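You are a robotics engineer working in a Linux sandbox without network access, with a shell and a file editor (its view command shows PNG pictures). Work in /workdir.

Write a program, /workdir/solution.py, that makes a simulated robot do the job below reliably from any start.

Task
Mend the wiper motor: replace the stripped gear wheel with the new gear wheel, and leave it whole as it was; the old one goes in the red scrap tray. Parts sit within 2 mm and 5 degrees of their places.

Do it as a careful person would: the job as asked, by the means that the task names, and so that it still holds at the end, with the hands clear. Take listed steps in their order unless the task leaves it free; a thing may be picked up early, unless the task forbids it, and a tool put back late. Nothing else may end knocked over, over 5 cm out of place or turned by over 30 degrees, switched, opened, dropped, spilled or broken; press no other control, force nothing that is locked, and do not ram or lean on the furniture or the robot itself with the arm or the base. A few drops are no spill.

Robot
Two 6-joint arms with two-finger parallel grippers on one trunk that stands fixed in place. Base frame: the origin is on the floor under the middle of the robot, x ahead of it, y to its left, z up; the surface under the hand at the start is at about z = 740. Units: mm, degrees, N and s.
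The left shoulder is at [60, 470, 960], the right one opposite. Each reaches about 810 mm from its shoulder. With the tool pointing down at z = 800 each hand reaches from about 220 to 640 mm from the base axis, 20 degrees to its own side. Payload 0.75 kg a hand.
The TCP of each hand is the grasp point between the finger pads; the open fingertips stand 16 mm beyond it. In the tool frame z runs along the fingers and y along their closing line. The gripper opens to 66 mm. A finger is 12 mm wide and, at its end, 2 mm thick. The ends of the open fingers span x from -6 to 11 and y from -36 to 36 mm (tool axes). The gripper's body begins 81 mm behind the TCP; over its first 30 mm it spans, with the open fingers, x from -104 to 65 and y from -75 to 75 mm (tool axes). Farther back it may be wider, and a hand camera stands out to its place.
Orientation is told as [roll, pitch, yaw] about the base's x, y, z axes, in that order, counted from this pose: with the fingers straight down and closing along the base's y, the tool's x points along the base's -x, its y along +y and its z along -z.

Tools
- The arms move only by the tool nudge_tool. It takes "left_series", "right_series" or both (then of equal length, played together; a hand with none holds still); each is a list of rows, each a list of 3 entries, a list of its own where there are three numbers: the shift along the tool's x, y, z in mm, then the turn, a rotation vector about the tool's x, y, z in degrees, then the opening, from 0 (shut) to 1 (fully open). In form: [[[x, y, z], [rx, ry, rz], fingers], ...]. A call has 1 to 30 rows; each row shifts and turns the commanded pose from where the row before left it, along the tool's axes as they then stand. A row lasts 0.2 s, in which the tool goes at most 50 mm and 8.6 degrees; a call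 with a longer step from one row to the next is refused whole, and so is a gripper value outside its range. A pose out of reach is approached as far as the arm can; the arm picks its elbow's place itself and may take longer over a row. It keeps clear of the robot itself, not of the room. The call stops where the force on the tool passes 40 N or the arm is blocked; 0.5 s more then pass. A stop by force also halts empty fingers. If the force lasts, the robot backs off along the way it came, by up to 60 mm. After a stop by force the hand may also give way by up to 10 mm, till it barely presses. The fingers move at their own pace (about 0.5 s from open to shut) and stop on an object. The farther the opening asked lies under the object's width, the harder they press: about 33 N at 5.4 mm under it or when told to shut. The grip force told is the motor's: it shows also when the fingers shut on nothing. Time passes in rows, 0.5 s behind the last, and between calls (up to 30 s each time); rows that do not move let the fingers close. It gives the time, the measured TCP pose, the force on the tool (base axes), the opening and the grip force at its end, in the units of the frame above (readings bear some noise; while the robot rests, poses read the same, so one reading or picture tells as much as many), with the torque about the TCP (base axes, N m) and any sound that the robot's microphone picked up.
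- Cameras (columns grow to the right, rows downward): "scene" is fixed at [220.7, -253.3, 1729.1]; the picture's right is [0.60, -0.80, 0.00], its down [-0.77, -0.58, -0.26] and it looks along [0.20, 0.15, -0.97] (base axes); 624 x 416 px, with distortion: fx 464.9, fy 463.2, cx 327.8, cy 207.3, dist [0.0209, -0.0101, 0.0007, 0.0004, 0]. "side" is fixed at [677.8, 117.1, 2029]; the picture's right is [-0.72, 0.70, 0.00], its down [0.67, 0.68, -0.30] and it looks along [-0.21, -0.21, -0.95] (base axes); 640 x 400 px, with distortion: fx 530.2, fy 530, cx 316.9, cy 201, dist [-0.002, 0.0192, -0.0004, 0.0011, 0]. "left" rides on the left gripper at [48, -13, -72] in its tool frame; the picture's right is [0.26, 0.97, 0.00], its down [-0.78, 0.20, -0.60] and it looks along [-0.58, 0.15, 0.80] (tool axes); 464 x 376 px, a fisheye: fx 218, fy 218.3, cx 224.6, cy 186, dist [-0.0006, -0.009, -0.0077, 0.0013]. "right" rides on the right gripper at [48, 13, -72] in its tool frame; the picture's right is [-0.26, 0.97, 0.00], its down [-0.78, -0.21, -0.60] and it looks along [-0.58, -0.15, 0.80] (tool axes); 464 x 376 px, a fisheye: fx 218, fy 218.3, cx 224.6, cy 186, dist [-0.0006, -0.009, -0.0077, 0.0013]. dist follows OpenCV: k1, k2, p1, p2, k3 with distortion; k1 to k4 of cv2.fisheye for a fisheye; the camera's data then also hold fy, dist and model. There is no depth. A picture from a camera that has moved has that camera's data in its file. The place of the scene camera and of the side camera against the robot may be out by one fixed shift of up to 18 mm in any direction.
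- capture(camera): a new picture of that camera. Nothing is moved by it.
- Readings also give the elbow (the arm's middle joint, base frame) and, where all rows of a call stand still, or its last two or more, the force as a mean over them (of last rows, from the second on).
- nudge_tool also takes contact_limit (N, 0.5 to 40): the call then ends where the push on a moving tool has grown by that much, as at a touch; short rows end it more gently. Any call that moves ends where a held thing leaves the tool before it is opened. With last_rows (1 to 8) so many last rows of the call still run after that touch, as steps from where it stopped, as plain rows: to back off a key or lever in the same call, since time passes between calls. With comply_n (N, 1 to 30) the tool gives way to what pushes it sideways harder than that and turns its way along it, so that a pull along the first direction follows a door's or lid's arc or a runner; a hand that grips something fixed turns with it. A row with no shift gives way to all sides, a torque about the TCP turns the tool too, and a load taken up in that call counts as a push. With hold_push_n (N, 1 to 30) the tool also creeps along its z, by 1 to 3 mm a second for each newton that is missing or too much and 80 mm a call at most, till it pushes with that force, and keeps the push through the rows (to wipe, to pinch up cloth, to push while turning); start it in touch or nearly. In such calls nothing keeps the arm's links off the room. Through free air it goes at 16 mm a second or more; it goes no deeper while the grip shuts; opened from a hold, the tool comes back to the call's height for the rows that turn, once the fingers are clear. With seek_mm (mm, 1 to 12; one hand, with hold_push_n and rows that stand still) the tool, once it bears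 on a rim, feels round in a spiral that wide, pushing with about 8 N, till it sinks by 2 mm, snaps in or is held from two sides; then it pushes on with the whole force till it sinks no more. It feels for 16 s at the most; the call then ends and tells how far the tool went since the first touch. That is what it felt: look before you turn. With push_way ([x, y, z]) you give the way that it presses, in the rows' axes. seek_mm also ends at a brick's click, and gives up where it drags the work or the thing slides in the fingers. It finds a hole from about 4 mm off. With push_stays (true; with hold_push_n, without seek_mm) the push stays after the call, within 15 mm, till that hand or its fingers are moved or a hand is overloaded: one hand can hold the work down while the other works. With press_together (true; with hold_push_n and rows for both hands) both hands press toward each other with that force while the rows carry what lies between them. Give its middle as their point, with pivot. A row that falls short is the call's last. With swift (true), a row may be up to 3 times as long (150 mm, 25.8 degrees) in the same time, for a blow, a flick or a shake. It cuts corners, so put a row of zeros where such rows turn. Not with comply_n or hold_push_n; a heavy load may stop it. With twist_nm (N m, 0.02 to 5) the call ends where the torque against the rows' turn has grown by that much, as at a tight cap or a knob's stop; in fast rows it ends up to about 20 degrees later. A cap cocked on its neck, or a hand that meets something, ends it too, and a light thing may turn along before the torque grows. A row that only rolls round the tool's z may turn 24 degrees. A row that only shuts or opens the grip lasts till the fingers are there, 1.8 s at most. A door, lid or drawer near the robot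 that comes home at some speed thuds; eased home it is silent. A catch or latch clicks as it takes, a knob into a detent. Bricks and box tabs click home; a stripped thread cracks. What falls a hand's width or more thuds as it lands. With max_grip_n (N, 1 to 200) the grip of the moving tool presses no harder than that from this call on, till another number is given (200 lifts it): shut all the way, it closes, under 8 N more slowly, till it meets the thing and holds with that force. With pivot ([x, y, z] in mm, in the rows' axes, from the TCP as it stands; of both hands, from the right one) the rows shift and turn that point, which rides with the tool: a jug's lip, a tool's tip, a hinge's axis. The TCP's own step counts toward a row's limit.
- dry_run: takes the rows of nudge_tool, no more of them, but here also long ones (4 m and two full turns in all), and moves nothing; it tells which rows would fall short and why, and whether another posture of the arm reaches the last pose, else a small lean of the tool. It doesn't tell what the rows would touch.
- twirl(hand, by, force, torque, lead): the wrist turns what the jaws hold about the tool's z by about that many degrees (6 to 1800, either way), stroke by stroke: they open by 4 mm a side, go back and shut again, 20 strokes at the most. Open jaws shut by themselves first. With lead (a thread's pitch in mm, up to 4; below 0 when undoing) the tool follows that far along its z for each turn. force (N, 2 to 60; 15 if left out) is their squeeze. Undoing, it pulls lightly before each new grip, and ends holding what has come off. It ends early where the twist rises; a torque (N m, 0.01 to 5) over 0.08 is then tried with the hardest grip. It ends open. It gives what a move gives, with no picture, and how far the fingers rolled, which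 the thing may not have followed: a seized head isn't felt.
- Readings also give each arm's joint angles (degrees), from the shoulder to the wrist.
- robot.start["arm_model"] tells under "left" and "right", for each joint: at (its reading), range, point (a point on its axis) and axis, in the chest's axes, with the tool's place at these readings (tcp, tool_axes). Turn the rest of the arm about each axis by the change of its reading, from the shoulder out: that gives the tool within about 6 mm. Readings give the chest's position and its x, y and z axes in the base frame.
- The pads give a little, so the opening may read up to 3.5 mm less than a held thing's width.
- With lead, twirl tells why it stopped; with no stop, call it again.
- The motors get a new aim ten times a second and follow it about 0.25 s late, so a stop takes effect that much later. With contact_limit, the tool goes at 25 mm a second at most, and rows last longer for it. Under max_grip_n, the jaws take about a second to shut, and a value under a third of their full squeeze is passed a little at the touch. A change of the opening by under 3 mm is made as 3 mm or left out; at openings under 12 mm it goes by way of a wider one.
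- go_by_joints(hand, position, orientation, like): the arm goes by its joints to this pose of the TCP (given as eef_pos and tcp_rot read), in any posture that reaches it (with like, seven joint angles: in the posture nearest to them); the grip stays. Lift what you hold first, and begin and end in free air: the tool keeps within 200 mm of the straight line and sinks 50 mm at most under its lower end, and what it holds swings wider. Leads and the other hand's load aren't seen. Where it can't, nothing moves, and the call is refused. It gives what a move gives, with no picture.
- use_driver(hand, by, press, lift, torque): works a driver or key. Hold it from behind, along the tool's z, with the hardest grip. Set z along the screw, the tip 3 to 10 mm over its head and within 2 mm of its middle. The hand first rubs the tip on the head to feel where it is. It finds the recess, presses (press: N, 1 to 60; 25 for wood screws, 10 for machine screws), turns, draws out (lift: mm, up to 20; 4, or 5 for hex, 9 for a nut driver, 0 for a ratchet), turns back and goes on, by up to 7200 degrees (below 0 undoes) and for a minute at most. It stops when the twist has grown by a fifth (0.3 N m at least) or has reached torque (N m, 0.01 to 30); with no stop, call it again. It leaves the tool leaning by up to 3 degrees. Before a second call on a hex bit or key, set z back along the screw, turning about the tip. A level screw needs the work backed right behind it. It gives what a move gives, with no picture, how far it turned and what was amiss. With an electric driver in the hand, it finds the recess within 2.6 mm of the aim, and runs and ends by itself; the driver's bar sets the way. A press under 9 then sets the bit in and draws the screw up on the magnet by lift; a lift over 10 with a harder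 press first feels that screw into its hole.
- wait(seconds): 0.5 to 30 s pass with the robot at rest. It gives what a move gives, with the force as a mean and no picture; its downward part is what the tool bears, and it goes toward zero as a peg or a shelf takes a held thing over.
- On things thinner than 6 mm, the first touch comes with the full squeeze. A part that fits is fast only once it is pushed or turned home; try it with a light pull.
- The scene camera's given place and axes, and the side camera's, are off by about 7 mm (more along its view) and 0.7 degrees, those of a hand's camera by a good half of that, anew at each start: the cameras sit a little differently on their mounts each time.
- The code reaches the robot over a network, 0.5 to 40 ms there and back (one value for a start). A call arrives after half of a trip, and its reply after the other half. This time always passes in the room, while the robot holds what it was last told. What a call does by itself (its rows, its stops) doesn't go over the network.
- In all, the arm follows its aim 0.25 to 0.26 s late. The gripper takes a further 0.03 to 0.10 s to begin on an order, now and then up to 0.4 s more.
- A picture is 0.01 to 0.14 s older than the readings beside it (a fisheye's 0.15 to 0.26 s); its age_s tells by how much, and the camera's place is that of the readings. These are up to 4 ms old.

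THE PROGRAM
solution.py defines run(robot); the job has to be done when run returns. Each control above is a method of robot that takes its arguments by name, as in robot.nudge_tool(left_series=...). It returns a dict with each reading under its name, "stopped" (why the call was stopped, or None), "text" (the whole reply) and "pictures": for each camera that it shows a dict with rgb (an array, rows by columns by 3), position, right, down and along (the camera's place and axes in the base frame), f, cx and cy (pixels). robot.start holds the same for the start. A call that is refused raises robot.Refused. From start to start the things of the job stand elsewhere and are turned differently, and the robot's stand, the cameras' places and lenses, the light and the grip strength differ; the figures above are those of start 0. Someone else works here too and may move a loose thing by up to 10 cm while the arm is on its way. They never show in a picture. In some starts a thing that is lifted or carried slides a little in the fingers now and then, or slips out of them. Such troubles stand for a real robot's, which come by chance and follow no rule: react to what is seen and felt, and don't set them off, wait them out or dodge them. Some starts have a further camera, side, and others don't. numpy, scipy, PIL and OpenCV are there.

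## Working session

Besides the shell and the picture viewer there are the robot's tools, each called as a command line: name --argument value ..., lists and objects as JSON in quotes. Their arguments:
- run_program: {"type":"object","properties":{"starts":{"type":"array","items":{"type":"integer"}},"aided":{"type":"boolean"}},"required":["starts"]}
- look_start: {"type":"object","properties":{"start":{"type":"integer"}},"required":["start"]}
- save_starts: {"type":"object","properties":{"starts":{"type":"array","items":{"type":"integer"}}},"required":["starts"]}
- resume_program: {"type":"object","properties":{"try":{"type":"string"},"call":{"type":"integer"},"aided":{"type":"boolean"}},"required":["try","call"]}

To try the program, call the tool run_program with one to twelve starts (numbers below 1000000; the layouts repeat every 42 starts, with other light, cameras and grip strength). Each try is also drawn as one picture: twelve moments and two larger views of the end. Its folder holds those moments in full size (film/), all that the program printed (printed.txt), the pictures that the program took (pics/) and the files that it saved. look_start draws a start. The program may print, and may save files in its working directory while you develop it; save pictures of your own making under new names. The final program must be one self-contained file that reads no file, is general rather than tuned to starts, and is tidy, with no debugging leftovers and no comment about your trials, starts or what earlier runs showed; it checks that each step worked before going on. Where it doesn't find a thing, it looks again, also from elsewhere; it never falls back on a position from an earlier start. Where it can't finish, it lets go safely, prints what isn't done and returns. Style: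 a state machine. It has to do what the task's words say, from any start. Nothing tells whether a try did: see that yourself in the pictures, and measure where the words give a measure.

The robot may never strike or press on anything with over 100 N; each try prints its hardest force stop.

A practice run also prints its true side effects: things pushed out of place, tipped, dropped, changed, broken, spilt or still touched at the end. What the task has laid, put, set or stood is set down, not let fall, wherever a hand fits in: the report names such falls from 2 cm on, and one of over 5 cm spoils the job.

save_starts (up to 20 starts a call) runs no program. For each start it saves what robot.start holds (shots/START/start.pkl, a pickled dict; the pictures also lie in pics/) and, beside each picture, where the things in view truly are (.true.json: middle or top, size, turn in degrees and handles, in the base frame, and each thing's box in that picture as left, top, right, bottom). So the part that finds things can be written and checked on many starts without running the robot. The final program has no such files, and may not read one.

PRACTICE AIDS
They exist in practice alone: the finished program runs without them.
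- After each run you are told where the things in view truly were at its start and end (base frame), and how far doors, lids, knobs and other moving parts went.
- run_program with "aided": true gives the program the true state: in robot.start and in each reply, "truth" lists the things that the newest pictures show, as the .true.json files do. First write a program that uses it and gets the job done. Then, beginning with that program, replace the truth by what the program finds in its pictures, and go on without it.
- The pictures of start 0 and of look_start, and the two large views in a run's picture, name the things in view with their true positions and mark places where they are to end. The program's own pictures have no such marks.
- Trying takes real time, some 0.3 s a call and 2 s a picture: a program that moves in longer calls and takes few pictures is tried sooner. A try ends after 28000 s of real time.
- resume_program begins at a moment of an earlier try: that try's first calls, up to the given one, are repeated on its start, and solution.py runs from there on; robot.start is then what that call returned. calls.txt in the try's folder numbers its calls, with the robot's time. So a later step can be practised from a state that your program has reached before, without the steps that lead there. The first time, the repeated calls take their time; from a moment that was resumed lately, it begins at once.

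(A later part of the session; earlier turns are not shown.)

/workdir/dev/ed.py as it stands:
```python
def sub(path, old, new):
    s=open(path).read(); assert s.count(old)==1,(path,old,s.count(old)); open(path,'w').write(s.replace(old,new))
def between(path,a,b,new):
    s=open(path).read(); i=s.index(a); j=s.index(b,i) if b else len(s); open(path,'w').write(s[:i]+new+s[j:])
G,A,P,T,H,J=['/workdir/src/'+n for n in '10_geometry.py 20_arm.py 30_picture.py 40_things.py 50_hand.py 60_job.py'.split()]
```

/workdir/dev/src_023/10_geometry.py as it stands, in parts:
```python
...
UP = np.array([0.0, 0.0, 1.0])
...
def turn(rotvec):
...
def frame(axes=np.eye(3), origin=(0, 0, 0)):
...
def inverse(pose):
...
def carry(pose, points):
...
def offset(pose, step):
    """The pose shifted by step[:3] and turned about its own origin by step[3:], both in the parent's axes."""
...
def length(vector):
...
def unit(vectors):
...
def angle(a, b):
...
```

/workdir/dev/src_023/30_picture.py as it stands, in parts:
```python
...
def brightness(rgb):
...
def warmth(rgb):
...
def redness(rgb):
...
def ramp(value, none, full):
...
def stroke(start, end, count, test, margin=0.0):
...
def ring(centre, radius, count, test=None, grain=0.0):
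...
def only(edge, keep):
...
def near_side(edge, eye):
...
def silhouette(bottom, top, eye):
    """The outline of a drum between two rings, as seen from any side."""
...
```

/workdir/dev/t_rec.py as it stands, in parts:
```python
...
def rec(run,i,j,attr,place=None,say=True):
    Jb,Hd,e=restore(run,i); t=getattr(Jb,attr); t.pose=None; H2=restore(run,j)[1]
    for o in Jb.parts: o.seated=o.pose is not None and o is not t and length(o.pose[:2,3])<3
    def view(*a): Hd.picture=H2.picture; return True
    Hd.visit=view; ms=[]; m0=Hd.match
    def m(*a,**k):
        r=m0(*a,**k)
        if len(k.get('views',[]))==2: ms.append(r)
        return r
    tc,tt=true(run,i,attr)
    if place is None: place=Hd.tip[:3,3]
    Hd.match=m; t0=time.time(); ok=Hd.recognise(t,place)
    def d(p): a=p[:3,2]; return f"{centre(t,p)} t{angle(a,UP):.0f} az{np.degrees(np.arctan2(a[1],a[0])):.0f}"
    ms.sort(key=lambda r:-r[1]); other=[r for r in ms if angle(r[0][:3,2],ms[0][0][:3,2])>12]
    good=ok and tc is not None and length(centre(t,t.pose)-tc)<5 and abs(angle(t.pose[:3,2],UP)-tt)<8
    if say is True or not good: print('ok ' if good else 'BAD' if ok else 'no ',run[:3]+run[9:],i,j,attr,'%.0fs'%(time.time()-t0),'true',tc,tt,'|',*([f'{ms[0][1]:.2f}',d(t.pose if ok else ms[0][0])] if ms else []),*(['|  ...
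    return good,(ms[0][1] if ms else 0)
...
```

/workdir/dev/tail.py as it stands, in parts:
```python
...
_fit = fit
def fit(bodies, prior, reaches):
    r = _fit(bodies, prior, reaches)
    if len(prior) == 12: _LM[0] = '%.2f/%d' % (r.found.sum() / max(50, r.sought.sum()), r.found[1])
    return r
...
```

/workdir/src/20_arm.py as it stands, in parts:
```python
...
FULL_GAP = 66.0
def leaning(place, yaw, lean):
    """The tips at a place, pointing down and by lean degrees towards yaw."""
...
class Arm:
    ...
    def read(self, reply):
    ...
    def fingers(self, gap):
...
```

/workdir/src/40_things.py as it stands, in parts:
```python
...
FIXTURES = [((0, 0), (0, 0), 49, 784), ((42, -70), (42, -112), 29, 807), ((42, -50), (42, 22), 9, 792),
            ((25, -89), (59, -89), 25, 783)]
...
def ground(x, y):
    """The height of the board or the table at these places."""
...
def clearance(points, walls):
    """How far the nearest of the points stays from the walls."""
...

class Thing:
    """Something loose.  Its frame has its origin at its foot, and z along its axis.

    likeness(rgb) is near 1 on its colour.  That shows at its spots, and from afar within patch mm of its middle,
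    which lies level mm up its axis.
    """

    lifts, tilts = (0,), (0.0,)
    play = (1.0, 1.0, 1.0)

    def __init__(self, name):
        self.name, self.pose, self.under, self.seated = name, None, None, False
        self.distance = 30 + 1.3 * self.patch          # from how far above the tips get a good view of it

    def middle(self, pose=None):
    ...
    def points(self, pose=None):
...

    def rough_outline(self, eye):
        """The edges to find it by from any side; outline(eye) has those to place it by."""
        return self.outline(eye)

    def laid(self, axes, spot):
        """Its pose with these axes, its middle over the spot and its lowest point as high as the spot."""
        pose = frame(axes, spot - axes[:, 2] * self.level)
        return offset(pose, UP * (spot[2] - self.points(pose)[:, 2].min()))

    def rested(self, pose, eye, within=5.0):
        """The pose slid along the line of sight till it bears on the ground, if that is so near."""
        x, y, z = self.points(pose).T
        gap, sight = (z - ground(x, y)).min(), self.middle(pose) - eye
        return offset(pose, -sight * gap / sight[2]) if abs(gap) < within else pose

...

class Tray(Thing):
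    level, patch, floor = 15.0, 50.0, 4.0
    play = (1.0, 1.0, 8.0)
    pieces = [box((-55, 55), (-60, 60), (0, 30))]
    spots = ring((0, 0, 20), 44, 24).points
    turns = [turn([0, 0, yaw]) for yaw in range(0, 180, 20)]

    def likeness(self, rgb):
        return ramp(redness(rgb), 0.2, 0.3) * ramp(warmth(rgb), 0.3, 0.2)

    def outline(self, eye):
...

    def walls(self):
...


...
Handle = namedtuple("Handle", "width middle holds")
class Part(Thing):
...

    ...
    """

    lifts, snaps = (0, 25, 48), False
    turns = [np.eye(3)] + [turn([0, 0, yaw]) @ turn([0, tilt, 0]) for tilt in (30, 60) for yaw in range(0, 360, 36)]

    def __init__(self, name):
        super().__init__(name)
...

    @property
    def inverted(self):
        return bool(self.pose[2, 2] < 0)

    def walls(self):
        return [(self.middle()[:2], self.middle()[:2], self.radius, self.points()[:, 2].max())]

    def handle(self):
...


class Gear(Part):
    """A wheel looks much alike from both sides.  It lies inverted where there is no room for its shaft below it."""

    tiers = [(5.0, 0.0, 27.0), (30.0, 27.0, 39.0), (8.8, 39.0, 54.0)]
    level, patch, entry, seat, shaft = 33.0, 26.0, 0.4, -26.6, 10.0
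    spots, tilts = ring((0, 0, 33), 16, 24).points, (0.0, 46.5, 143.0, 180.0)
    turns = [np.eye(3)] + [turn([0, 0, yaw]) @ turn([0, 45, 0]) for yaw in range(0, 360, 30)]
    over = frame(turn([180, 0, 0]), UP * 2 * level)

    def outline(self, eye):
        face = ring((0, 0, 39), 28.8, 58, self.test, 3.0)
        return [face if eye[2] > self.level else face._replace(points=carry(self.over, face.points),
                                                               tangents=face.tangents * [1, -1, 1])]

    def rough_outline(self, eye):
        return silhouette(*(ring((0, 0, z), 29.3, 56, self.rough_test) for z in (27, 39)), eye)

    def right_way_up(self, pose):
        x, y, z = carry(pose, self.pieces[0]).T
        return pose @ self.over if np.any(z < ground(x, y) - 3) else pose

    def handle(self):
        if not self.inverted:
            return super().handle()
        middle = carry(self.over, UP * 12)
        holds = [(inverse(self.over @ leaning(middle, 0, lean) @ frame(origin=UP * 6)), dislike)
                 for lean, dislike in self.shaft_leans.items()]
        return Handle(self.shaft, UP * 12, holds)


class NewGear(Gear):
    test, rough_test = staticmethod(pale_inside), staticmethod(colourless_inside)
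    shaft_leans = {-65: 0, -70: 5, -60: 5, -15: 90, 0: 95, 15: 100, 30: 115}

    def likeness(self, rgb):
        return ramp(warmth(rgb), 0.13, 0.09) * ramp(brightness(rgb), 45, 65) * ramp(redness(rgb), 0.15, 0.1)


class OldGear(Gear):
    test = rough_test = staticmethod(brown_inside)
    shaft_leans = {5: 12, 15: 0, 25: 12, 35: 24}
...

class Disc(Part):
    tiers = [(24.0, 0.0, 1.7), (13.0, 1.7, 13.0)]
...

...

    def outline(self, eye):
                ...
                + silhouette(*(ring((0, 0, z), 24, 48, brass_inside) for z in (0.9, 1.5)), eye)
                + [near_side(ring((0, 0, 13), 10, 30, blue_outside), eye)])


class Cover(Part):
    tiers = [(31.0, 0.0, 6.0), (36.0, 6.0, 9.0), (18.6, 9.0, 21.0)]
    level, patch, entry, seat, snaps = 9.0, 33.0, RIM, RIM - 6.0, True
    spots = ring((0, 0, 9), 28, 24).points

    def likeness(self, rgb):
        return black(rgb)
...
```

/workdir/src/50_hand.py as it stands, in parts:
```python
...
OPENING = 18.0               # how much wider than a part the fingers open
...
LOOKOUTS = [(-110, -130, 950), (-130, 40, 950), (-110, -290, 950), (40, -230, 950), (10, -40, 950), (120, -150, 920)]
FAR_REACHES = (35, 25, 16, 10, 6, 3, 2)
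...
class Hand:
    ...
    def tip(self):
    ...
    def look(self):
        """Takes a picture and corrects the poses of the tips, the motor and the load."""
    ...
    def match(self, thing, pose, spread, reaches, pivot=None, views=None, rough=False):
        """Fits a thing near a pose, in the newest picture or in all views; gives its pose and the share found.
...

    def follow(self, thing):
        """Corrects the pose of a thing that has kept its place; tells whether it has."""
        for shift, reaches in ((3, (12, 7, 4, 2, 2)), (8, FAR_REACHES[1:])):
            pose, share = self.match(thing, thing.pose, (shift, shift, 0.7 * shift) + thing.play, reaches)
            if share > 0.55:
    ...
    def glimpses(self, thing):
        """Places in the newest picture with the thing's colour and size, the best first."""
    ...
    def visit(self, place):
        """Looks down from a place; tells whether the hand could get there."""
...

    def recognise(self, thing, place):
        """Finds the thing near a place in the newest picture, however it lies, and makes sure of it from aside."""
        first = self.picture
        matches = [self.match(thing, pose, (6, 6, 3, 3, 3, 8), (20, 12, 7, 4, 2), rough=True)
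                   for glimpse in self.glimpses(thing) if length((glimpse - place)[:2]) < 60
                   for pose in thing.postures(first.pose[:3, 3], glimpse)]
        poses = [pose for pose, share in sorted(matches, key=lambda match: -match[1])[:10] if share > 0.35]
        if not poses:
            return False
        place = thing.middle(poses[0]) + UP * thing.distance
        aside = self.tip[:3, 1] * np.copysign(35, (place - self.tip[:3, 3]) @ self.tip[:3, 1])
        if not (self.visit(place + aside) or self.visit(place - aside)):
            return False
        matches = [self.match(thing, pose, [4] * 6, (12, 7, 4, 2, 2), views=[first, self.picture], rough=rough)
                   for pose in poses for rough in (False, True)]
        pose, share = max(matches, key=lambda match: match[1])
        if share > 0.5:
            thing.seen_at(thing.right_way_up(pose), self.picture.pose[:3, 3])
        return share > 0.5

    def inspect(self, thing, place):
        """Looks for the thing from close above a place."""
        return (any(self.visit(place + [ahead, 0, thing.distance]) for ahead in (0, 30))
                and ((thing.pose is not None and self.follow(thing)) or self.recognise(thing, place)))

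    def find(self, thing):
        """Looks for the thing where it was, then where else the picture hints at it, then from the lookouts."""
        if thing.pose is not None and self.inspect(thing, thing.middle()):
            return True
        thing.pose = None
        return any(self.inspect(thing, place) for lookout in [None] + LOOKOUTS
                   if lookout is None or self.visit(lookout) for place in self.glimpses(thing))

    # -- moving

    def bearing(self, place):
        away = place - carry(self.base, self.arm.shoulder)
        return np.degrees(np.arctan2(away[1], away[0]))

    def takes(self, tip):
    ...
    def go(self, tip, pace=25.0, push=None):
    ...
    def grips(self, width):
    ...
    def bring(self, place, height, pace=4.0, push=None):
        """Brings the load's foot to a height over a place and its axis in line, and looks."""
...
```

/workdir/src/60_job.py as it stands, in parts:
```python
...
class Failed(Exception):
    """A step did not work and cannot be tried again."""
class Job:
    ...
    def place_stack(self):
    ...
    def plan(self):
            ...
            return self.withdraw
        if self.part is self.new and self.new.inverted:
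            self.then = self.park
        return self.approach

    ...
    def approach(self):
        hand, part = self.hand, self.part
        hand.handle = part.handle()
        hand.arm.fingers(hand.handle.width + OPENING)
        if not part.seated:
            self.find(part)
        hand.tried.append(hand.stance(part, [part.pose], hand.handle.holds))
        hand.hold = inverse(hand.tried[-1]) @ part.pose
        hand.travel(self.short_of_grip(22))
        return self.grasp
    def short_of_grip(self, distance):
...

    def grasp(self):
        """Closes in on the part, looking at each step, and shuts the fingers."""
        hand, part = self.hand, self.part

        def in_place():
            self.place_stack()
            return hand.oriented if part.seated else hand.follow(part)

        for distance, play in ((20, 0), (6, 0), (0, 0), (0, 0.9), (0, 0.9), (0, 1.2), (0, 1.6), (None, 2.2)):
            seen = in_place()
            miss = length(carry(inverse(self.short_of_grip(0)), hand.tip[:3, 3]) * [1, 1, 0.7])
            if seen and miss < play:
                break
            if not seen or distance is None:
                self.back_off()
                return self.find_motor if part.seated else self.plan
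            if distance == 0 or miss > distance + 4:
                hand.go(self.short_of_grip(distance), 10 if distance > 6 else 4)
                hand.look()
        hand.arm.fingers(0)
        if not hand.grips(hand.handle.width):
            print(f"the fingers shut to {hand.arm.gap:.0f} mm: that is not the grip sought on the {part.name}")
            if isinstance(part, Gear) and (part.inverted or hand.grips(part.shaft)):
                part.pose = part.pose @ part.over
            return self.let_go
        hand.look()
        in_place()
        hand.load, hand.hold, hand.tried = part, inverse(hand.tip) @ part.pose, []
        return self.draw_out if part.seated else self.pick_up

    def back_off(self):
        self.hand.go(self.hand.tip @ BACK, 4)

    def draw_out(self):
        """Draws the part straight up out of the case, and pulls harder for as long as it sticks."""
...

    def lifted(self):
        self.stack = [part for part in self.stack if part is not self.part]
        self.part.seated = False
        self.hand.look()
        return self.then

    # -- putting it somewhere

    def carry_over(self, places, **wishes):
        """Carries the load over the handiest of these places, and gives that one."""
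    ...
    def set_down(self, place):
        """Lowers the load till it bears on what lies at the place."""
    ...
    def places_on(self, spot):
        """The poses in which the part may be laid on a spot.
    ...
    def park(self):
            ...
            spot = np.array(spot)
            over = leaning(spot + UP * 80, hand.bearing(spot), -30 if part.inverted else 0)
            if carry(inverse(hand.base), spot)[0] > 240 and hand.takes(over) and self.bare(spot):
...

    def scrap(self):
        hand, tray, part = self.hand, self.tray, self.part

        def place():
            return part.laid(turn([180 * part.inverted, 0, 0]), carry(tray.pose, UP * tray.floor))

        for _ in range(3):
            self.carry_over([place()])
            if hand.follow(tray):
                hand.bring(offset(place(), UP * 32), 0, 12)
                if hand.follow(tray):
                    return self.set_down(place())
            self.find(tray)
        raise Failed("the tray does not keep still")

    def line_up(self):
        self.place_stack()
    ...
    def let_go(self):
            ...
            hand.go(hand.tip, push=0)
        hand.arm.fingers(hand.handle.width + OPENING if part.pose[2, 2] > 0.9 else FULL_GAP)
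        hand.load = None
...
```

```bash
cd /workdir; cat > dev/tt.sh <<'E'
#!/bin/sh
# tt.sh RUN 'pattern' nth lines : compact trace from the nth match on
f=/workdir/runs/$1/trace.txt
n=$(grep -n "$2" $f | sed -n "${3:-1}p" | cut -d: -f1)
tail -n +$n $f | grep -v "miss \|would fall short" | sed 's/err.* lm / lm /; s/ mot .*\] g / g /; s/ w\[.*//; s/array(//g; s/  */ /g; s/gear wheel//' | cut -c1-170 | head -${4:-20}
E
chmod +x dev/tt.sh; dev/tt.sh 029_start31 DROP 1 24; echo; dev/tt.sh 029_start35 DROP 1 22; echo;  dev/tt.sh 029_start33 "== approach" 1 16
```

```text
 DROP new  [-61.8 77.2 791.2]
23 c87 toss tip [-63.8 76.5 789.6] lm 0.89/17 g 16.8 new foot [-89.1 111.8 7.3] ax [ 33. -46.8] hold [-0.4 -0.1 -0.4] [-46.8 0.2] [('new', 0.0), ('new', 0.0)] n[302, 100,
== check new  t 91.5
24 c93 check tip [-71.8 86.6 850.9] lm 1.00/42 g 65.7 [] n[311, 109, 782]/90
 new  False [0.52, 0.14] ([-70.2, 85.2, 790.1]), [ 32.9, -46.8]))
 new  False [0.23, 0.23, 0.21, 0.2] ([-70.2, 85.2, 790.1]), [ 32.9, -46.8]))
25 c96 check tip [-60.8 99.3 848.7] lm 1.00/24 g 65.7 [] n[311, 109, 782]/90
 new  False [0.23, 0.21, 0.21, 0.21] None
26 c99 check tip [-174.3 192.3 846.5] lm 1.00/0 g 65.7 [] n[311, 109, 782]/90
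 new  False [0.14, 0.12, 0.11, 0.11] None
27 c102 check tip [-144.5 62.1 845.5] lm 0.99/49 g 65.7 [] n[311, 109, 782]/90
 new  False [0.18, 0.15, 0.14, 0.13] None
28 c105 check tip [-112.5 -127.5 955. ] lm 0.88/46 g 65.7 [] n[311, 109, 782]/90
29 c108 check tip [-61.4 101.1 845.1] lm 1.00/24 g 65.7 [] n[311, 109, 782]/90
 new  False [0.25, 0.21, 0.2, 0.2] None
30 c111 check tip [ 27.3 22.5 847.4] lm 0.97/33 g 65.7 [] n[311, 109, 782]/90
 new  False [0.23, 0.09, 0.02, 0.02] None
31 c114 check tip [ 196.8 -233.3 849.4] lm 0.78/0 g 65.7 [] n[311, 109, 782]/90
 new  False [] None
32 c117 check tip [-132.1 41.9 950.7] lm 0.99/84 g 65.7 [] n[311, 109, 782]/90
33 c120 check tip [-62.8 98.1 848.6] lm 1.00/24 g 65.7 [] n[311, 109, 782]/90
 new  False [0.21, 0.2, 0.2, 0.18] None
34 c123 check tip [-153.1 -4. 850.2] lm 1.00/62 g 65.7 [] n[311, 109, 782]/90
 new  False [] None

 DROP new  [ -86.4 -103.3 794.6]
19 c61 toss tip [ -86.1 -103.9 794.3] lm 0.95/34 g 16.5 new foot [-50.7 -78.7 8.8] ax [-45.9 -32.7] hold [ 1.4 0.2 -3.6] [-46.8 -0.1] [('new', 0.27), ('new', 0.21)] n[354
== check new  t 74.5
20 c68 check tip [-76.8 -95.3 858.8] lm 0.94/62 g 66.0 [] n[357, -148, 781]/90
 new  False [0.05, 0.0] ([-77.4, -97.1, 796.2]), [-45.9, -32.7]))
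 new  False [0.25, 0.23, 0.23, 0.23] ([-77.4, -97.1, 796.2]), [-45.9, -32.7]))
21 c71 check tip [-176.2 -36.6 846.8] lm 0.96/31 g 66.0 [] n[357, -148, 781]/90
 new  False [0.29, 0.23, 0.16, 0.15] None
22 c74 check tip [ -73. -107.9 848.9] lm 0.99/74 g 66.0 [] n[357, -148, 781]/90
23 c77 check tip [ -45.6 -132.7 844.5] lm 1.00/38 g 66.0 [('new', 0.2), ('new', 0.14), ('new', 0.14)] n[357, -148, 781]/90
 new  False [0.36, 0.34] None
24 c80 check tip [-110.6 -130.7 949.4] lm 0.87/61 g 66.0 [] n[357, -148, 781]/90
25 c83 check tip [-195.2 -185. 850.7] lm 0.99/0 g 66.0 [] n[357, -148, 781]/90
26 c97 check tip [-192.9 -133.6 830.7] lm 0.99/1 g 66.0 [('new', 0.3), ('new', 0.29), ('new', 0.27)] n[357, -148, 781]/90
 new  False [0.2, 0.16] None
27 c100 check tip [ -69.7 -110.4 846.6] lm 0.99/76 g 66.0 [] n[357, -148, 781]/90
28 c103 check tip [-98.9 -83.7 842.4] lm 0.94/42 g 66.0 [('new', 0.11), ('new', 0.16), ('new', 0.11)] n[357, -148, 781]/90
 new  False [0.3, 0.19] None
29 c106 check tip [-131. 42.2 949.1] lm 0.94/81 g 66.0 [] n[357, -148, 781]/90
30 c109 check tip [ -72.7 -110.7 850.5] lm 0.97/75 g 66.0 [] n[357, -148, 781]/90
31 c112 check tip [ -47.2 -133.1 847.3] lm 1.00/38 g 66.0 [('new', 0.14), ('new', 0.14), ('new', 0.12)] n[357, -148, 781]/90
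 new  False [0.39, 0.34] None

== approach new  t 24.5
7 c28 approach tip [ -68.2 -267.2 852.5] lm 0.64/0 g 35.9 [] n[309, -256, 779]/0
 new  True [0.68] ([ -68.8, -266.5, 789. ]), [-34. , -3.8]))
8 c33 approach tip [ -72.6 -269. 825.2] lm 0.84/0 g 35.9 [] n[309, -256, 779]/0
== grasp new  t 36.1
 new  False [0.22, 0.17] ([ -68.8, -266.5, 789. ]), [-34. , -3.8]))
== approach new  t 38.9
9 c38 approach tip [ -66.7 -263.8 854.5] lm 0.72/0 g 35.9 [] n[309, -256, 779]/0
 new  True [0.79] ([ -69.2, -266.4, 789.7]), [-33.5, -4.3]))
10 c44 approach tip [ -71.8 -259.6 826.2] lm 0.84/0 g 35.9 [] n[309, -256, 779]/0
== grasp new  t 54.8
 new  False [0.19, 0.17] ([ -69.2, -266.4, 789.7]), [-33.5, -4.3]))
== approach new  t 57.6
11 c50 approach tip [ -68. -264.2 855.3] lm 0.70/0 g 35.9 [] n[309, -256, 779]/0
 new  True [0.74] ([ -69.1, -266.5, 788.7]), [-33.4, -4.9]))
12 c55 approach tip [ -70.9 -268. 825.8] lm 0.84/0 g 35.9 [] n[309, -256, 779]/0
```

```bash
cd /workdir && dev/tt.sh 029_start33 "== find_things" 1 9; cat dev/showc.py; python3 dev/t_rec.py 029:33:3:4:new
```

```text
== find_things None t 13.2
3 c15 find_things tip [ -57. -262.3 852. ] lm 0.71/34 g 65.9 []
4 c18 find_things tip [ -88.5 -238.3 852.1] lm 0.82/26 g 65.9 [('new', 0.36), ('new', 0.23), ('new', 0.39)]
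 new  True [0.77, 0.74, 0.7, 0.6] ([ -69.7, -265.5, 786.8]), [-34.4, -3.3]))
5 c21 find_things tip [ 73.7 -205.2 859.2] lm 0.71/31 g 65.9 []
6 c24 find_things tip [ 100. -251.2 858.9] lm 0.80/38 g 65.9 [('scr', 0.04), ('scr', 0.06), ('scr', 0.63)]
 scrap tray True [0.88, 0.88, 0.85, 0.85] ([ 80.1, -225. , 767. ]), [ 0., -0.]))
== approach new  t 24.5
7 c28 approach tip [ -68.2 -267.2 852.5] lm 0.64/0 g 35.9 [] n[309, -256, 779]/0
# showc.py run:idx:attr,... cols
exec(open('/workdir/dev/rl.py').read())
ims=[]; crop=eval(sys.argv[3]) if len(sys.argv)>3 else (70,0,390,260); sc=float(sys.argv[4]) if len(sys.argv)>4 else 1.4
for x in sys.argv[1].split(','):
    r,s,i,attr=x.split(':'); J,H,e=restore(f'{r}_start{s}',int(i)); t=getattr(J,attr)
    ims.append(overlay(H,[] if t.pose is None else [(t.pose,t.outline(eye_in(H,t.pose)),(0,0,255))],crop=crop,sc=sc,text=x))
grid(ims,int(sys.argv[2]))
BAD 02933 3 4 new 0s true [ -68. -265.  779.] 0 | 0.77 [ -66. -265.  782.] t37 az-175 | 2nd 0.74 t1
```

```bash
cd /workdir && python3 dev/showc.py 029:33:3:new,029:33:7:new,029:33:8:new,029:31:25:new,029:35:22:new,029:35:23:new 3 "(130,40,330,220)" 2.4
```

```text
(no output)
```

View /workdir/dev/a.png

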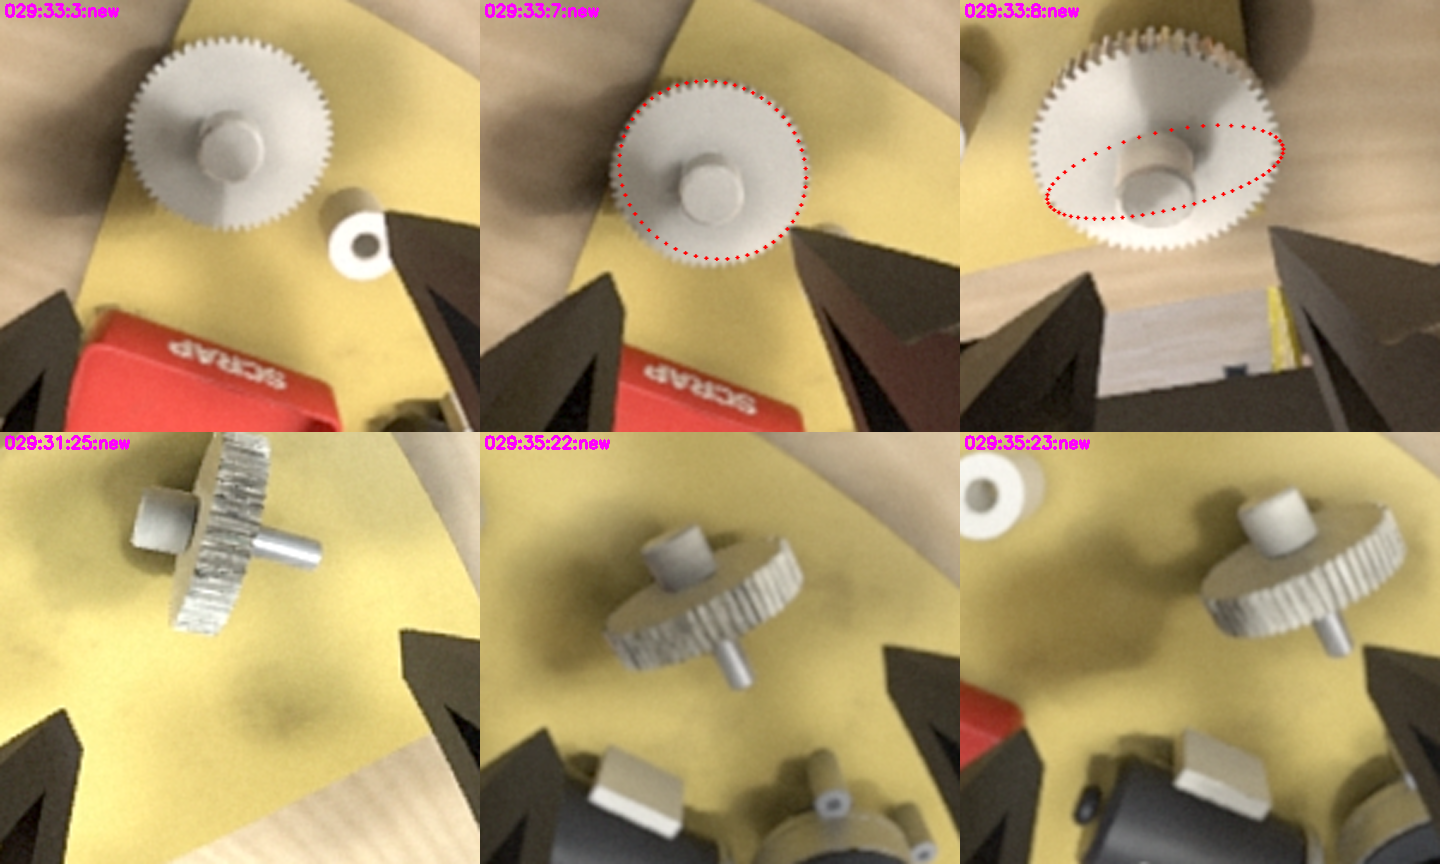

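```bash
cd /workdir && grep -v "miss \|would fall short" runs/029_start32/trace.txt | python3 -c "
import sys,re
L=sys.stdin.read().split('\n'); out=[]; last=None
for l in L:
    if l.startswith('== approach cover'): break
    m=re.search(r'n(\[[^]]*\]/\d+)',l)
    if m: last=(l.split()[0],m[1],re.search(r' g (\S+)',l)[1])
    if l.startswith('     ') and 'new gear' in l: seen=re.sub(r'array\(|\)|new gear wheel|\(','',l); seen=re.sub(' +',' ',seen)
    if l.startswith('==') and l.split()[1] in ('plan','pick_up','let_go','recover'): print(l.split()[1],l.split()[-1],last,seen if last else '')
" | cut -c1-150 | tail -42
```

```text
let_go 45.5 ('12', '[293, -217, 779]/0', '36.0')  True [0.86] [ -34.7, -230.1, 785. ], [-0., -0.]
pick_up 78.8 ('22', '[291, -207, 779]/0', '16.7')  True [0.77] [ -43.3, -212.7, 785. ], [-0., -0.]
pick_up 198.6 ('54', '[203, -33, 774]/47', '16.4')  False [0.51, 0.45] [-124. , -40. , 778.3], [-0.5, 41.6]
let_go 304.4 ('84', '[278, 148, 778]/142', '36.0')  True [0.9] [-48.5, 142.6, 772.9], [ -9.9, -40.4]
pick_up 331.3 ('93', '[277, 148, 779]/142', '8.6')  True [0.86] [-48.1, 143.9, 773.8], [ 9.5, 37.7]
let_go 347.7 ('97', '[244, -70, 779]/151', '8.6')  True [0.86] [-48.1, 143.9, 773.8], [ 9.5, 37.7]
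recover 374.5 ('104', '[243, -77, 778]/142', '27.7')  True [0.6, 0.47] [-79.6, -85.4, 761.5], [13.1, 31.9]
pick_up 454.7 ('125', '[243, -77, 778]/142', '8.8')  True [0.89] [-82.9, -82.6, 774.8], [11.2, 32.6]
let_go 468.4 ('129', '[244, -69, 779]/147', '8.8')  True [0.89] [-82.9, -82.6, 774.8], [11.2, 32.6]
pick_up 525.1 ('144', '[245, -72, 778]/144', '8.8')  True [0.94] [-80.9, -78. , 774.8], [11.5, 32.5]
let_go 539.8 ('148', '[251, -76, 779]/148', '8.8')  True [0.94] [-80.9, -78. , 774.8], [11.5, 32.5]
pick_up 618.0 ('169', '[248, -80, 778]/143', '8.6')  False [0.0, 0.0] [-77.4, -87.1, 774.7], [15.9, 30.6]
let_go 641.9 ('173', '[268, -104, 779]/67', '8.6')  False [0.0, 0.0] [-77.4, -87.1, 774.7], [15.9, 30.6]
pick_up 696.3 ('189', '[262, -112, 773]/47', '16.7')  False [0.48, 0.47] [ -64.8, -117.9, 778.3], [ 1. , 41.5]
plan 724.6 ('194', '[204, -66, 766]/27', '65.8')  True [0.52, 0.45, 0.43, 0.38] [-120.3, -76.3, 777.4], [32.9, 4.8]
```

```bash
cd /workdir && dev/tt.sh 029_start32 "^98 c" 1 52 | cut -c1-130
```

```text
98 c343 check tip [-82.3 -76.2 838.5] lm 0.78/45 g 65.8 [] n[243, -77, 778]/142
 new  True [0.81] ([-84. , -81.8, 778.2]), [12.3, 27.4]))
== approach new  t 358.0
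99 c347 approach tip [-84.8 -79.3 838.3] lm 0.72/40 g 27.7 [] n[243, -77, 778]/142
 new  True [0.82] ([-84.2, -82.3, 779.4]), [12.4, 27.6]))
100 c352 approach tip [-90.5 -85.2 825.1] lm 0.96/30 g 27.7 [] n[243, -77, 778]/142
== grasp new  t 364.3
 new  True [0.68] ([-84.7, -80.2, 780.4]), [12.2, 27.5]))
101 c354 grasp tip [-91.2 -83.3 808.5] lm 0.97/15 g 27.7 [] n[243, -77, 778]/142
 new  True [0.71] ([-84.8, -80.4, 779.5]), [11.9, 27.9]))
102 c356 grasp tip [-90.1 -88.8 797. ] lm 1.00/13 g 27.7 [] n[243, -77, 778]/142
 new  True [0.69] ([-83.4, -81.1, 774.8]), [13.2, 31.8]))
103 c358 grasp tip [-87.9 -96.3 782.6] lm 0.78/11 g 27.7 [] n[243, -77, 778]/142
 new  True [0.57, 0.53] ([-82. , -84.4, 768.3]), [13.1, 31.9]))
104 c360 grasp tip [-86. -98.9 779. ] lm 0.72/10 g 27.7 [] n[243, -77, 778]/142
 new  True [0.6, 0.47] ([-79.6, -85.4, 761.5]), [13.1, 31.9]))
 REPLY 361 right hand out of reach, approached as far as the arm can: row 3 (row 3: the arm would meet the robot's body; short by 
== recover new  t 374.5
== find_motor new  t 376.8
105 c368 find_motor tip [ -4.6 -177.9 952.4] lm 0.92/38 g 65.8 [] n[243, -77, 778]/142
106 c371 find_motor tip [-109. -201.2 950.3] lm 0.86/59 g 65.8 [] n[243, -77, 778]/142
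107 c374 find_motor tip [-70.8 -92.4 918.4] lm 0.80/54 g 65.8 [] n[243, -77, 778]/142
== find_things new  t 390.0
== approach new  t 390.0
108 c378 approach tip [-78. -83.6 826.4] lm 0.78/38 g 27.7 [] n[243, -77, 778]/142
 new  True [0.96, 0.29] ([-83.9, -82.6, 779.9]), [12.8, 32. ]))
109 c383 approach tip [-83.8 -92. 823.8] lm 0.87/24 g 27.7 [] n[243, -77, 778]/142
== grasp new  t 396.7
 new  True [0.75] ([-84. , -82.7, 774.8]), [13. , 31.9]))
110 c385 grasp tip [-83.4 -90.4 805.2] lm 0.76/6 g 27.7 [] n[243, -77, 778]/142
 new  True [0.68] ([-83.9, -82.9, 774.8]), [13., 32.]))
111 c387 grasp tip [-87.6 -94.1 792. ] lm 0.58/0 g 27.7 [] n[243, -77, 778]/142
 new  False [0.35, 0.32] ([-83.9, -82.9, 774.8]), [13., 32.]))
== approach new  t 404.2
112 c393 approach tip [-83.6 -80.2 841.7] lm 0.73/39 g 27.7 [] n[243, -77, 778]/142
 new  True [0.88] ([-84.2, -82.6, 780.7]), [13. , 31.9]))
113 c403 approach tip [-85.1 -90.1 826.7] lm 0.82/23 g 27.7 [] n[243, -77, 778]/142
== grasp new  t 412.9
 new  True [0.89] ([-84.1, -83.2, 774.8]), [12.8, 32. ]))
114 c405 grasp tip [-83.2 -90.8 804.9] lm 0.72/4 g 27.7 [] n[243, -77, 778]/142
 new  True [0.63] ([-83.9, -82.7, 774.8]), [12.6, 32.1]))
115 c407 grasp tip [-88.4 -95.4 792.1] lm 0.60/0 g 27.7 [] n[243, -77, 778]/142
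 new  False [0.5, 0.47] ([-83.9, -82.7, 774.8]), [12.6, 32.1]))
== approach new  t 420.6
116 c413 approach tip [-84.1 -80.7 839.7] lm 0.75/39 g 27.7 [] n[243, -77, 778]/142
 new  True [0.91] ([-84.2, -82.6, 780.1]), [12.7, 32.1]))
117 c423 approach tip [-91.7 -87.8 824.1] lm 0.96/28 g 27.7 [] n[243, -77, 778]/142
== grasp new  t 429.6
 new  True [0.61, 0.46] ([-86.4, -80.4, 785.2]), [12.7, 32.1]))
 new  True [0.58] ([-86.4, -80.4, 785.5]), [12.6, 32.1]))
118 c425 grasp tip [-91.6 -90.8 802.1] lm 0.97/10 g 27.7 [] n[243, -77, 778]/142
 new  True [0.63] ([-86.1, -81.1, 783.5]), [12.3, 32.2]))
```

```bash
cd /workdir && python3 dev/showc.py 029:32:100:new,029:32:102:new,029:32:103:new,029:32:111:new,029:32:112:new,028:20:8:new 3 "(110,50,350,260)" 2
```

```text
(no output)
```

View /workdir/dev/a.png

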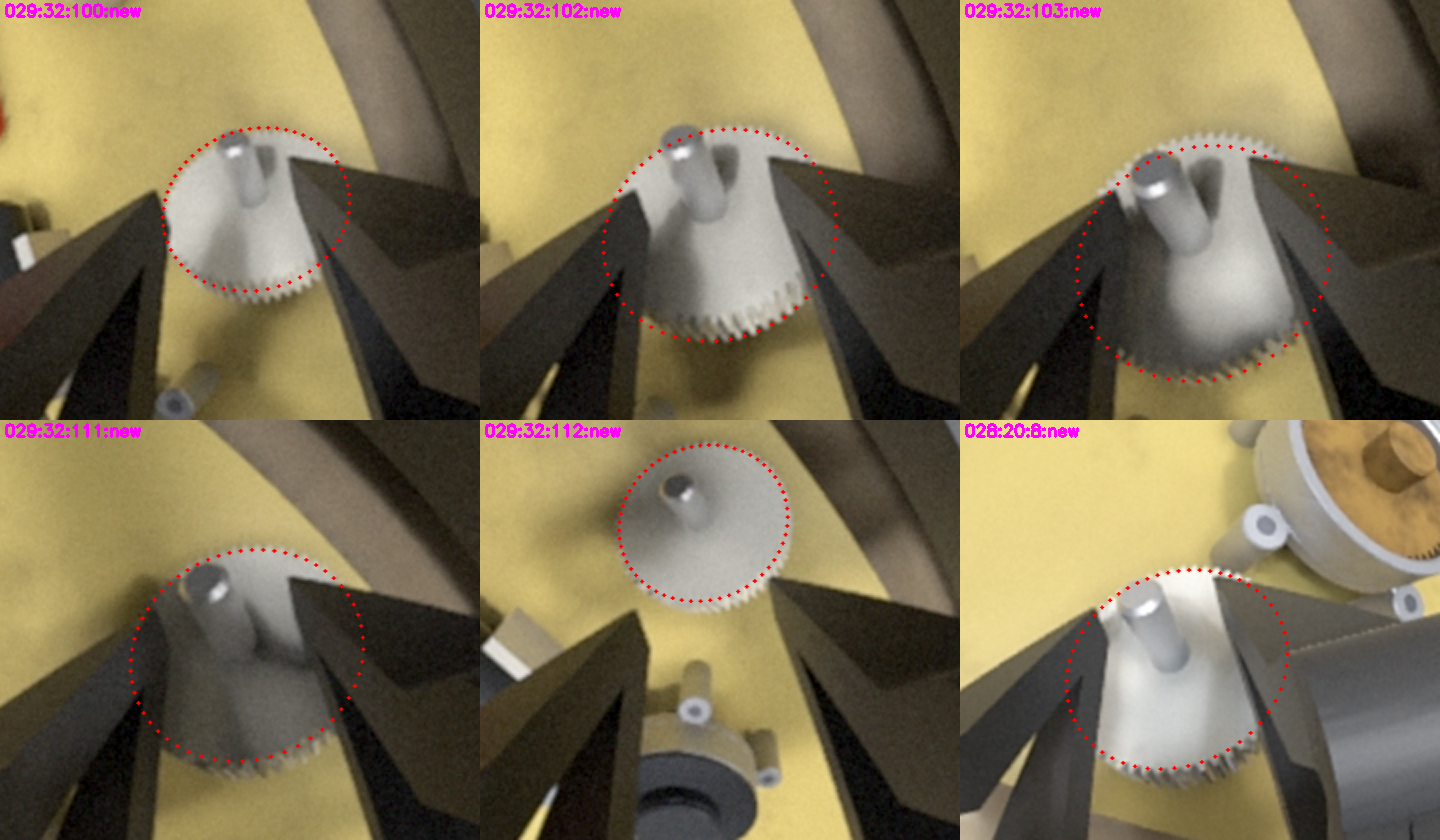

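```bash
cd /workdir && python3 - <<'E'
exec(open('dev/ed.py').read())
sub(P,'''def fit(bodies, prior, reaches):''','''def flanks(radius, bottom, top, test, eye):
    """The two straight edges of a drum's outline."""
    spread = np.degrees(np.arccos(min(1.0, radius / length(eye[:2]))))
    toward = radius * unit(eye * [1, 1, 0])
    return [stroke(*(turn(UP * side * spread) @ toward + UP * z for z in (bottom, top)[::side]),
                   int((top - bottom) / 3), test) for side in (1, -1) if spread and top - bottom > 5]


def beside(edge, tiers, eye):
    """The part of an edge that shows neither before nor behind any of these drums (radius, bottom, top)."""
    sight = edge.points - eye
    nearest, keep = -(sight[:, :2] @ eye[:2]) / (sight[:, :2] ** 2).sum(1), np.ones(len(sight), bool)
    for radius, *ends in tiers:
        reach = np.clip(nearest, *np.sort(np.subtract(ends, eye[2])[:, None] / sight[:, 2], 0))
        keep &= np.linalg.norm(eye[:2] + sight[:, :2] * reach[:, None], axis=1) > radius + 1
    return only(edge, keep)


def fit(bodies, prior, reaches):''')
between(T,'''    def rested(self, pose, eye''','''class Tray(Thing):''','''    def gap(self, pose):
        """How far it is off the ground."""
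        x, y, z = self.points(pose).T
        return (z - ground(x, y)).min()

    def lurch(self, pose):
        """How much more it would be tilted in the nearest of the ways it rests on level ground."""
        return min((tilt - angle(pose[:3, 2], UP) for tilt in self.tilts), key=abs)

    def oddness(self, pose):
        """From 0 for a pose in which it rests on level ground to 1 for one in which something must prop it."""
        return min(0.5, abs(self.gap(pose)) / 20) + min(0.5, abs(self.lurch(pose)) / 20)

    def rested(self, pose, eye):
        """The pose slid along the line of sight till it bears on the ground."""
        sight = self.middle(pose) - eye
        return offset(pose, -sight * self.gap(pose) / sight[2])

    def seen_at(self, pose, eye):
        """Takes a fitted pose; one that is about at rest on the ground is taken to be quite so."""
        if abs(self.lurch(pose)) < 5:
            axes = turn(unit(np.cross(UP, pose[:3, 2])) * self.lurch(pose)) @ pose[:3, :3]
            pose = frame(axes, self.middle(pose) - axes[:, 2] * self.level)
        self.pose = self.rested(pose, eye) if abs(self.gap(pose)) < 8 else pose

    def postures(self, eye, place):
        """The ways it may lie on the ground or on the motor, where its middle shows at this place."""
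        poses = [self.rested(frame(axes, place - axes[:, 2] * self.level), eye) for axes in self.turns]
        lifts = self.lifts if clearance(place[None] * [1, 1, 0], FIXTURES) < 20 else (0,)
        return [offset(pose, (eye - place) * lift / (eye - place)[2]) for lift in lifts for pose in poses]


''')
between(T,'''    lifts, snaps = (0, 25, 48), False''','''    def __init__(self, name):
        super().__init__(name)
        self.pieces''','''    lifts, snaps = (0, 25, 48), False
    turns = [np.eye(3)] + tilted(30, 60)

''')
sub(T,'''class Thing:
''','''def tilted(*tilts):
    return [turn([0, 0, yaw]) @ turn([0, tilt, 0]) for tilt in tilts for yaw in range(0, 360, 30)]


class Thing:
''')
sub(T,'''    @property
    def inverted(self):
        return bool(self.pose[2, 2] < 0)

''','''    def rough_outline(self, eye):
        edges = []
        for tier in self.tiers:
            radius, *ends = tier
            rims = [ring((0, 0, z), radius, int(2 * radius), self.rough_test) for z in ends]
            edges += [beside(edge, set(self.tiers) - {tier}, eye)
                      for edge in silhouette(*rims, eye) + flanks(*tier, self.rough_test, eye)]
        return edges

''')
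between(T,'''class Gear(Part):''','''class Disc(Part):''','''class Gear(Part):
    """A wheel that lies on its rim or with its shaft up is gripped by the shaft, across it or along it."""

    tiers = [(5.0, 0.0, 27.0), (29.4, 27.0, 39.0), (8.8, 39.0, 54.0)]
    level, patch, entry, seat, shaft = 33.0, 26.0, 0.4, -26.6, 10.0
    spots, tilts = ring((0, 0, 33), 16, 24).points, (0.0, 46.5, 90.0, 143.0, 180.0)
    over = frame(turn([180, 0, 0]), UP * 2 * level)
    turns = [np.eye(3), over[:3, :3]] + tilted(*tilts[1:-1])

    @property
    def inverted(self):
        return angle(self.pose[:3, 2], UP) > 75

    def outline(self, eye):
        face = ring((0, 0, 39), 28.8, 58, self.test, 3.0)
        return [face] if angle(eye - UP * 39, UP) < 68 else self.rough_outline(eye)

    def handle(self):
        if not self.inverted:
            return super().handle()
        leans = {-65: 0, -70: 5, -60: 5, -15: 90, 0: 95, 15: 100, 30: 115}
        holds = [(inverse(self.over @ leaning(UP * 54, 0, lean) @ frame(origin=UP * 6)), dislike)
                 for lean, dislike in leans.items()]
        return Handle(self.shaft, UP * 12, holds)


class NewGear(Gear):
    test, rough_test = staticmethod(pale_inside), staticmethod(colourless_inside)

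    def likeness(self, rgb):
        return ramp(warmth(rgb), 0.13, 0.09) * ramp(brightness(rgb), 45, 65) * ramp(redness(rgb), 0.15, 0.1)


class OldGear(Gear):
    test = rough_test = staticmethod(brown_inside)

    def likeness(self, rgb):
        return ramp(redness(rgb), 0.07, 0.11) * ramp(redness(rgb), 0.35, 0.27) * ramp(warmth(rgb), 0.13, 0.18)


''')
sub(T,'''                + [near_side(ring((0, 0, 13), 10, 30, blue_outside), eye)])
''','''                + [near_side(ring((0, 0, 13), 10, 30, blue_outside), eye)])

    rough_outline = outline
''')
sub(T,'''    spots = ring((0, 0, 9), 28, 24).points
''','''    spots, rough_test = ring((0, 0, 9), 28, 24).points, staticmethod(black_inside)
''')
between(H,"    def recognise(self, thing, place):","    # -- moving",'''    def recognise(self, thing, place):
        """Finds the thing near a place in the newest picture, however it lies, and makes sure of it from aside."""
        first, poses = self.picture, []

        def ranked(matches, least):
            return sorted((match for match in matches if match[1] > least),
                          key=lambda match: 0.2 * thing.oddness(match[0]) - match[1])

        for pose, _ in ranked([self.match(thing, pose, (6, 6, 3, 3, 3, 8), (20, 12, 7, 4, 2), rough=True)
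                               for glimpse in self.glimpses(thing) if length((glimpse - place)[:2]) < 60
                               for pose in thing.postures(first.pose[:3, 3], glimpse)], 0.35):
            if all(angle(pose[:3, 2], other[:3, 2]) + length((pose - other)[:3, 3]) > 8 for other in poses):
                poses.append(pose)
        if not poses:
            return False
        place = thing.middle(poses[0]) + UP * thing.distance
        aside = self.tip[:3, 1] * np.copysign(50, (place - self.tip[:3, 3]) @ self.tip[:3, 1])
        if not (self.visit(place + aside) or self.visit(place - aside)):
            return False
        matches = ranked([self.match(thing, pose, [4] * 6, (12, 7, 4, 2, 2), views=[first, self.picture], rough=rough)
                          for pose in poses[:12] for rough in (False, True)], 0.5)
        if matches:
            thing.seen_at(matches[0][0], self.picture.pose[:3, 3])
        return bool(matches)

    def inspect(self, thing, place):
        """Looks for the thing from close above a place; after a failed grip, it doubts what it knew."""
        return (any(self.visit(place + [ahead, 0, thing.distance]) for ahead in (0, 30))
                and ((thing.pose is not None and not self.tried and self.follow(thing)) or self.recognise(thing, place)))

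    def find(self, thing):
        """Looks for the thing where it was, then where else the picture hints at it, then from the lookouts."""
        if thing.pose is not None and self.inspect(thing, thing.middle()):
            return True
        thing.pose = None
        return any(self.inspect(thing, place) for lookout in [None] + LOOKOUTS
                   if lookout is None or self.visit(lookout) for place in self.glimpses(thing))

''')
sub(H,'''    def follow(self, thing):
        """Corrects the pose of a thing that has kept its place; tells whether it has."""
        for shift, reaches in ((3, (12, 7, 4, 2, 2)), (8, FAR_REACHES[1:])):
''','''    def follow(self, thing, near=False):
        """Corrects the pose of a thing that has kept its place, or very nearly so; tells whether it has."""
        for shift, reaches in [(1.5, (7, 4, 2, 2))] if near else [(3, (12, 7, 4, 2, 2)), (8, FAR_REACHES[1:])]:
''')
sub(J,'''        if self.part is self.new and self.new.inverted:
            self.then = self.park
''','')
sub(J,'''        hand.handle = part.handle()
        hand.arm.fingers(hand.handle.width + OPENING)
        if not part.seated:
            self.find(part)
''','''        if not part.seated:
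            self.find(part)
        hand.handle = part.handle()
        hand.arm.fingers(hand.handle.width + OPENING)
''')
between(J,'''    def grasp(self):''','''    def back_off(self):''','''    def grasp(self):
        """Closes in on the part, looking at each step, and shuts the fingers.

        At the last, the fingers may hide a loose part; the width at which they stop then tells whether they have it.
        """
        hand, part = self.hand, self.part

        def in_place(near):
            self.place_stack()
            return hand.oriented if part.seated else hand.follow(part, near) or near

        for distance, play in ((20, 0), (6, 0), (0, 0), (0, 0.9), (0, 0.9), (0, 1.2), (0, 1.6), (None, 2.2)):
            seen = in_place(not distance)
            miss = length(carry(inverse(self.short_of_grip(0)), hand.tip[:3, 3]) * [1, 1, 0.7])
            if seen and miss < play:
                break
            if not seen or distance is None:
                self.back_off()
                return self.find_motor if part.seated else self.plan
            if distance == 0 or miss > distance + 4:
                hand.go(self.short_of_grip(distance), 10 if distance > 6 else 4)
                hand.look()
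        hand.arm.fingers(0)
        if not hand.grips(hand.handle.width):
            print(f"the fingers shut to {hand.arm.gap:.0f} mm: that is not the grip sought on the {part.name}")
            if isinstance(part, Gear) and (part.inverted or hand.grips(part.shaft)):
                part.pose, hand.tried = part.pose @ part.over, []
            return self.let_go
        hand.look()
        in_place(True)
        hand.load, hand.hold, hand.tried = part, inverse(hand.tip) @ part.pose, []
        return self.draw_out if part.seated else self.pick_up

''')
sub(J,'''    def lifted(self):
        self.stack = [part for part in self.stack if part is not self.part]
        self.part.seated = False
        self.hand.look()
        return self.then
''','''    def lifted(self):
        """A part that is held too far aslant to be put in is first laid down for a better grip."""
        self.stack = [part for part in self.stack if part is not self.part]
        self.part.seated = False
        self.hand.look()
        return self.park if self.then == self.line_up and angle(self.hand.hold[:3, 2], -UP) > 40 else self.then
''')
between(J,'''    def scrap(self):''','''    def line_up(self):''','''    def scrap(self):
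        hand, tray = self.hand, self.tray

        def floor():
            return carry(tray.pose, UP * tray.floor)

        for _ in range(3):
            axes = self.carry_over(self.places_on(floor()))[:3, :3]
            if hand.follow(tray):
                hand.bring(self.part.laid(axes, floor() + UP * 32), 0, 12)
                if hand.follow(tray):
                    return self.set_down(self.part.laid(axes, floor()))
            self.find(tray)
        raise Failed("the tray does not keep still")

''')
sub(J,"hand.bearing(spot), -30 if part.inverted else 0)","hand.bearing(spot), -30 * (hand.handle.width == Gear.shaft))")
sub(J,'''        hand.arm.fingers(hand.handle.width + OPENING if part.pose[2, 2] > 0.9 else FULL_GAP)''','''        hand.arm.fingers(hand.handle.width + OPENING if part.pose[2, 2] > 0.9 else FULL_GAP)''')
s=open('dev/t_rec.py').read()
s=s.replace("ms.sort(key=lambda r:-r[1])","ms.sort(key=lambda r:0.2*t.oddness(r[0])-r[1])").replace("""f'{other[0][1]:.2f} t{angle(other[0][0][:3,2],UP):.0f}'""","""f'{other[0][1]:.2f} t{angle(other[0][0][:3,2],UP):.0f} o{t.oddness(other[0][0]):.1f}'""")
open('dev/t_rec.py','w').write(s)
E
python3 dev/t_rec.py 023:27:68:69:new 023:30:17:18:cover 021:19:64:65:new 021:20:3:4:new 015:7:74:75:new 015:9:6:7:new 015:18:4:5:new 015:1:3:4:new 015:2:3:4:new 015:18:7:8:tray 029:33:3:4:new 029:31:24:25:new 029:35:22:23:new 029:35:27:28:new 2>&1 | tail -20
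```

```text
no  02327 68 69 new 4s true [-25. -93. 778.] 143 | 0.44 [-12.  -8. 823.] t141 az28 | 2nd 0.45 t148 o0.8
ok  02330 17 18 cover 2s true [-28. -42. 786.] 62 | 0.73 [-28. -42. 786.] t62 az-123 | 2nd 0.44 t27 o1.0
BAD 02119 64 65 new 4s true [ -7.  -3. 804.] 46 | 0.55 [ -7.  -3. 816.] t46 az-157 | 2nd 0.47 t146 o0.6
ok  02120 3 4 new 1s true [-76.  39. 778.] 143 | 0.77 [-77.  40. 779.] t143 az-113 | 2nd 0.66 t37 o0.8
ok  0157 74 75 new 2s true [ -56. -146.  778.] 143 | 0.79 [ -55. -147.  779.] t143 az117 | 2nd 0.80 t37 o0.7
BAD 0159 6 7 new 1s true [ -77. -315.  761.] 47 | 0.63 [ -81. -314.  769.] t47 az-67 | 2nd 0.45 t133 o0.5
ok  01518 4 5 new 2s true [-95. -62. 779.] 0 | 0.81 [-96. -62. 779.] t0 az48 | 2nd 0.58 t48 o0.2
ok  0151 3 4 new 2s true [ -41. -239.  779.] 0 | 0.86 [ -41. -239.  779.] t0 az-26 | 2nd 0.44 t47 o0.1
ok  0152 3 4 new 2s true [ -97. -268.  779.] 0 | 0.81 [ -97. -268.  779.] t0 az-40 | 2nd 0.65 t144 o0.5
no  01518 7 8 tray 0s true [ -74. -289.  767.] 0 | 0.45 [ -70. -296.  765.] t1 az-45
ok  02933 3 4 new 2s true [ -68. -265.  779.] 0 | 0.77 [ -68. -265.  779.] t0 az91 | 2nd 0.70 t38 o0.7
ok  02931 24 25 new 1s true [-66. 100. 782.] 90 | 0.53 [-67. 102. 781.] t90 az-53 | 2nd 0.40 t83 o0.4
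no  02935 22 23 new 1s true [ -70. -107.  781.] 90 |
no  02935 27 28 new 1s true [ -70. -107.  781.] 90 |
```

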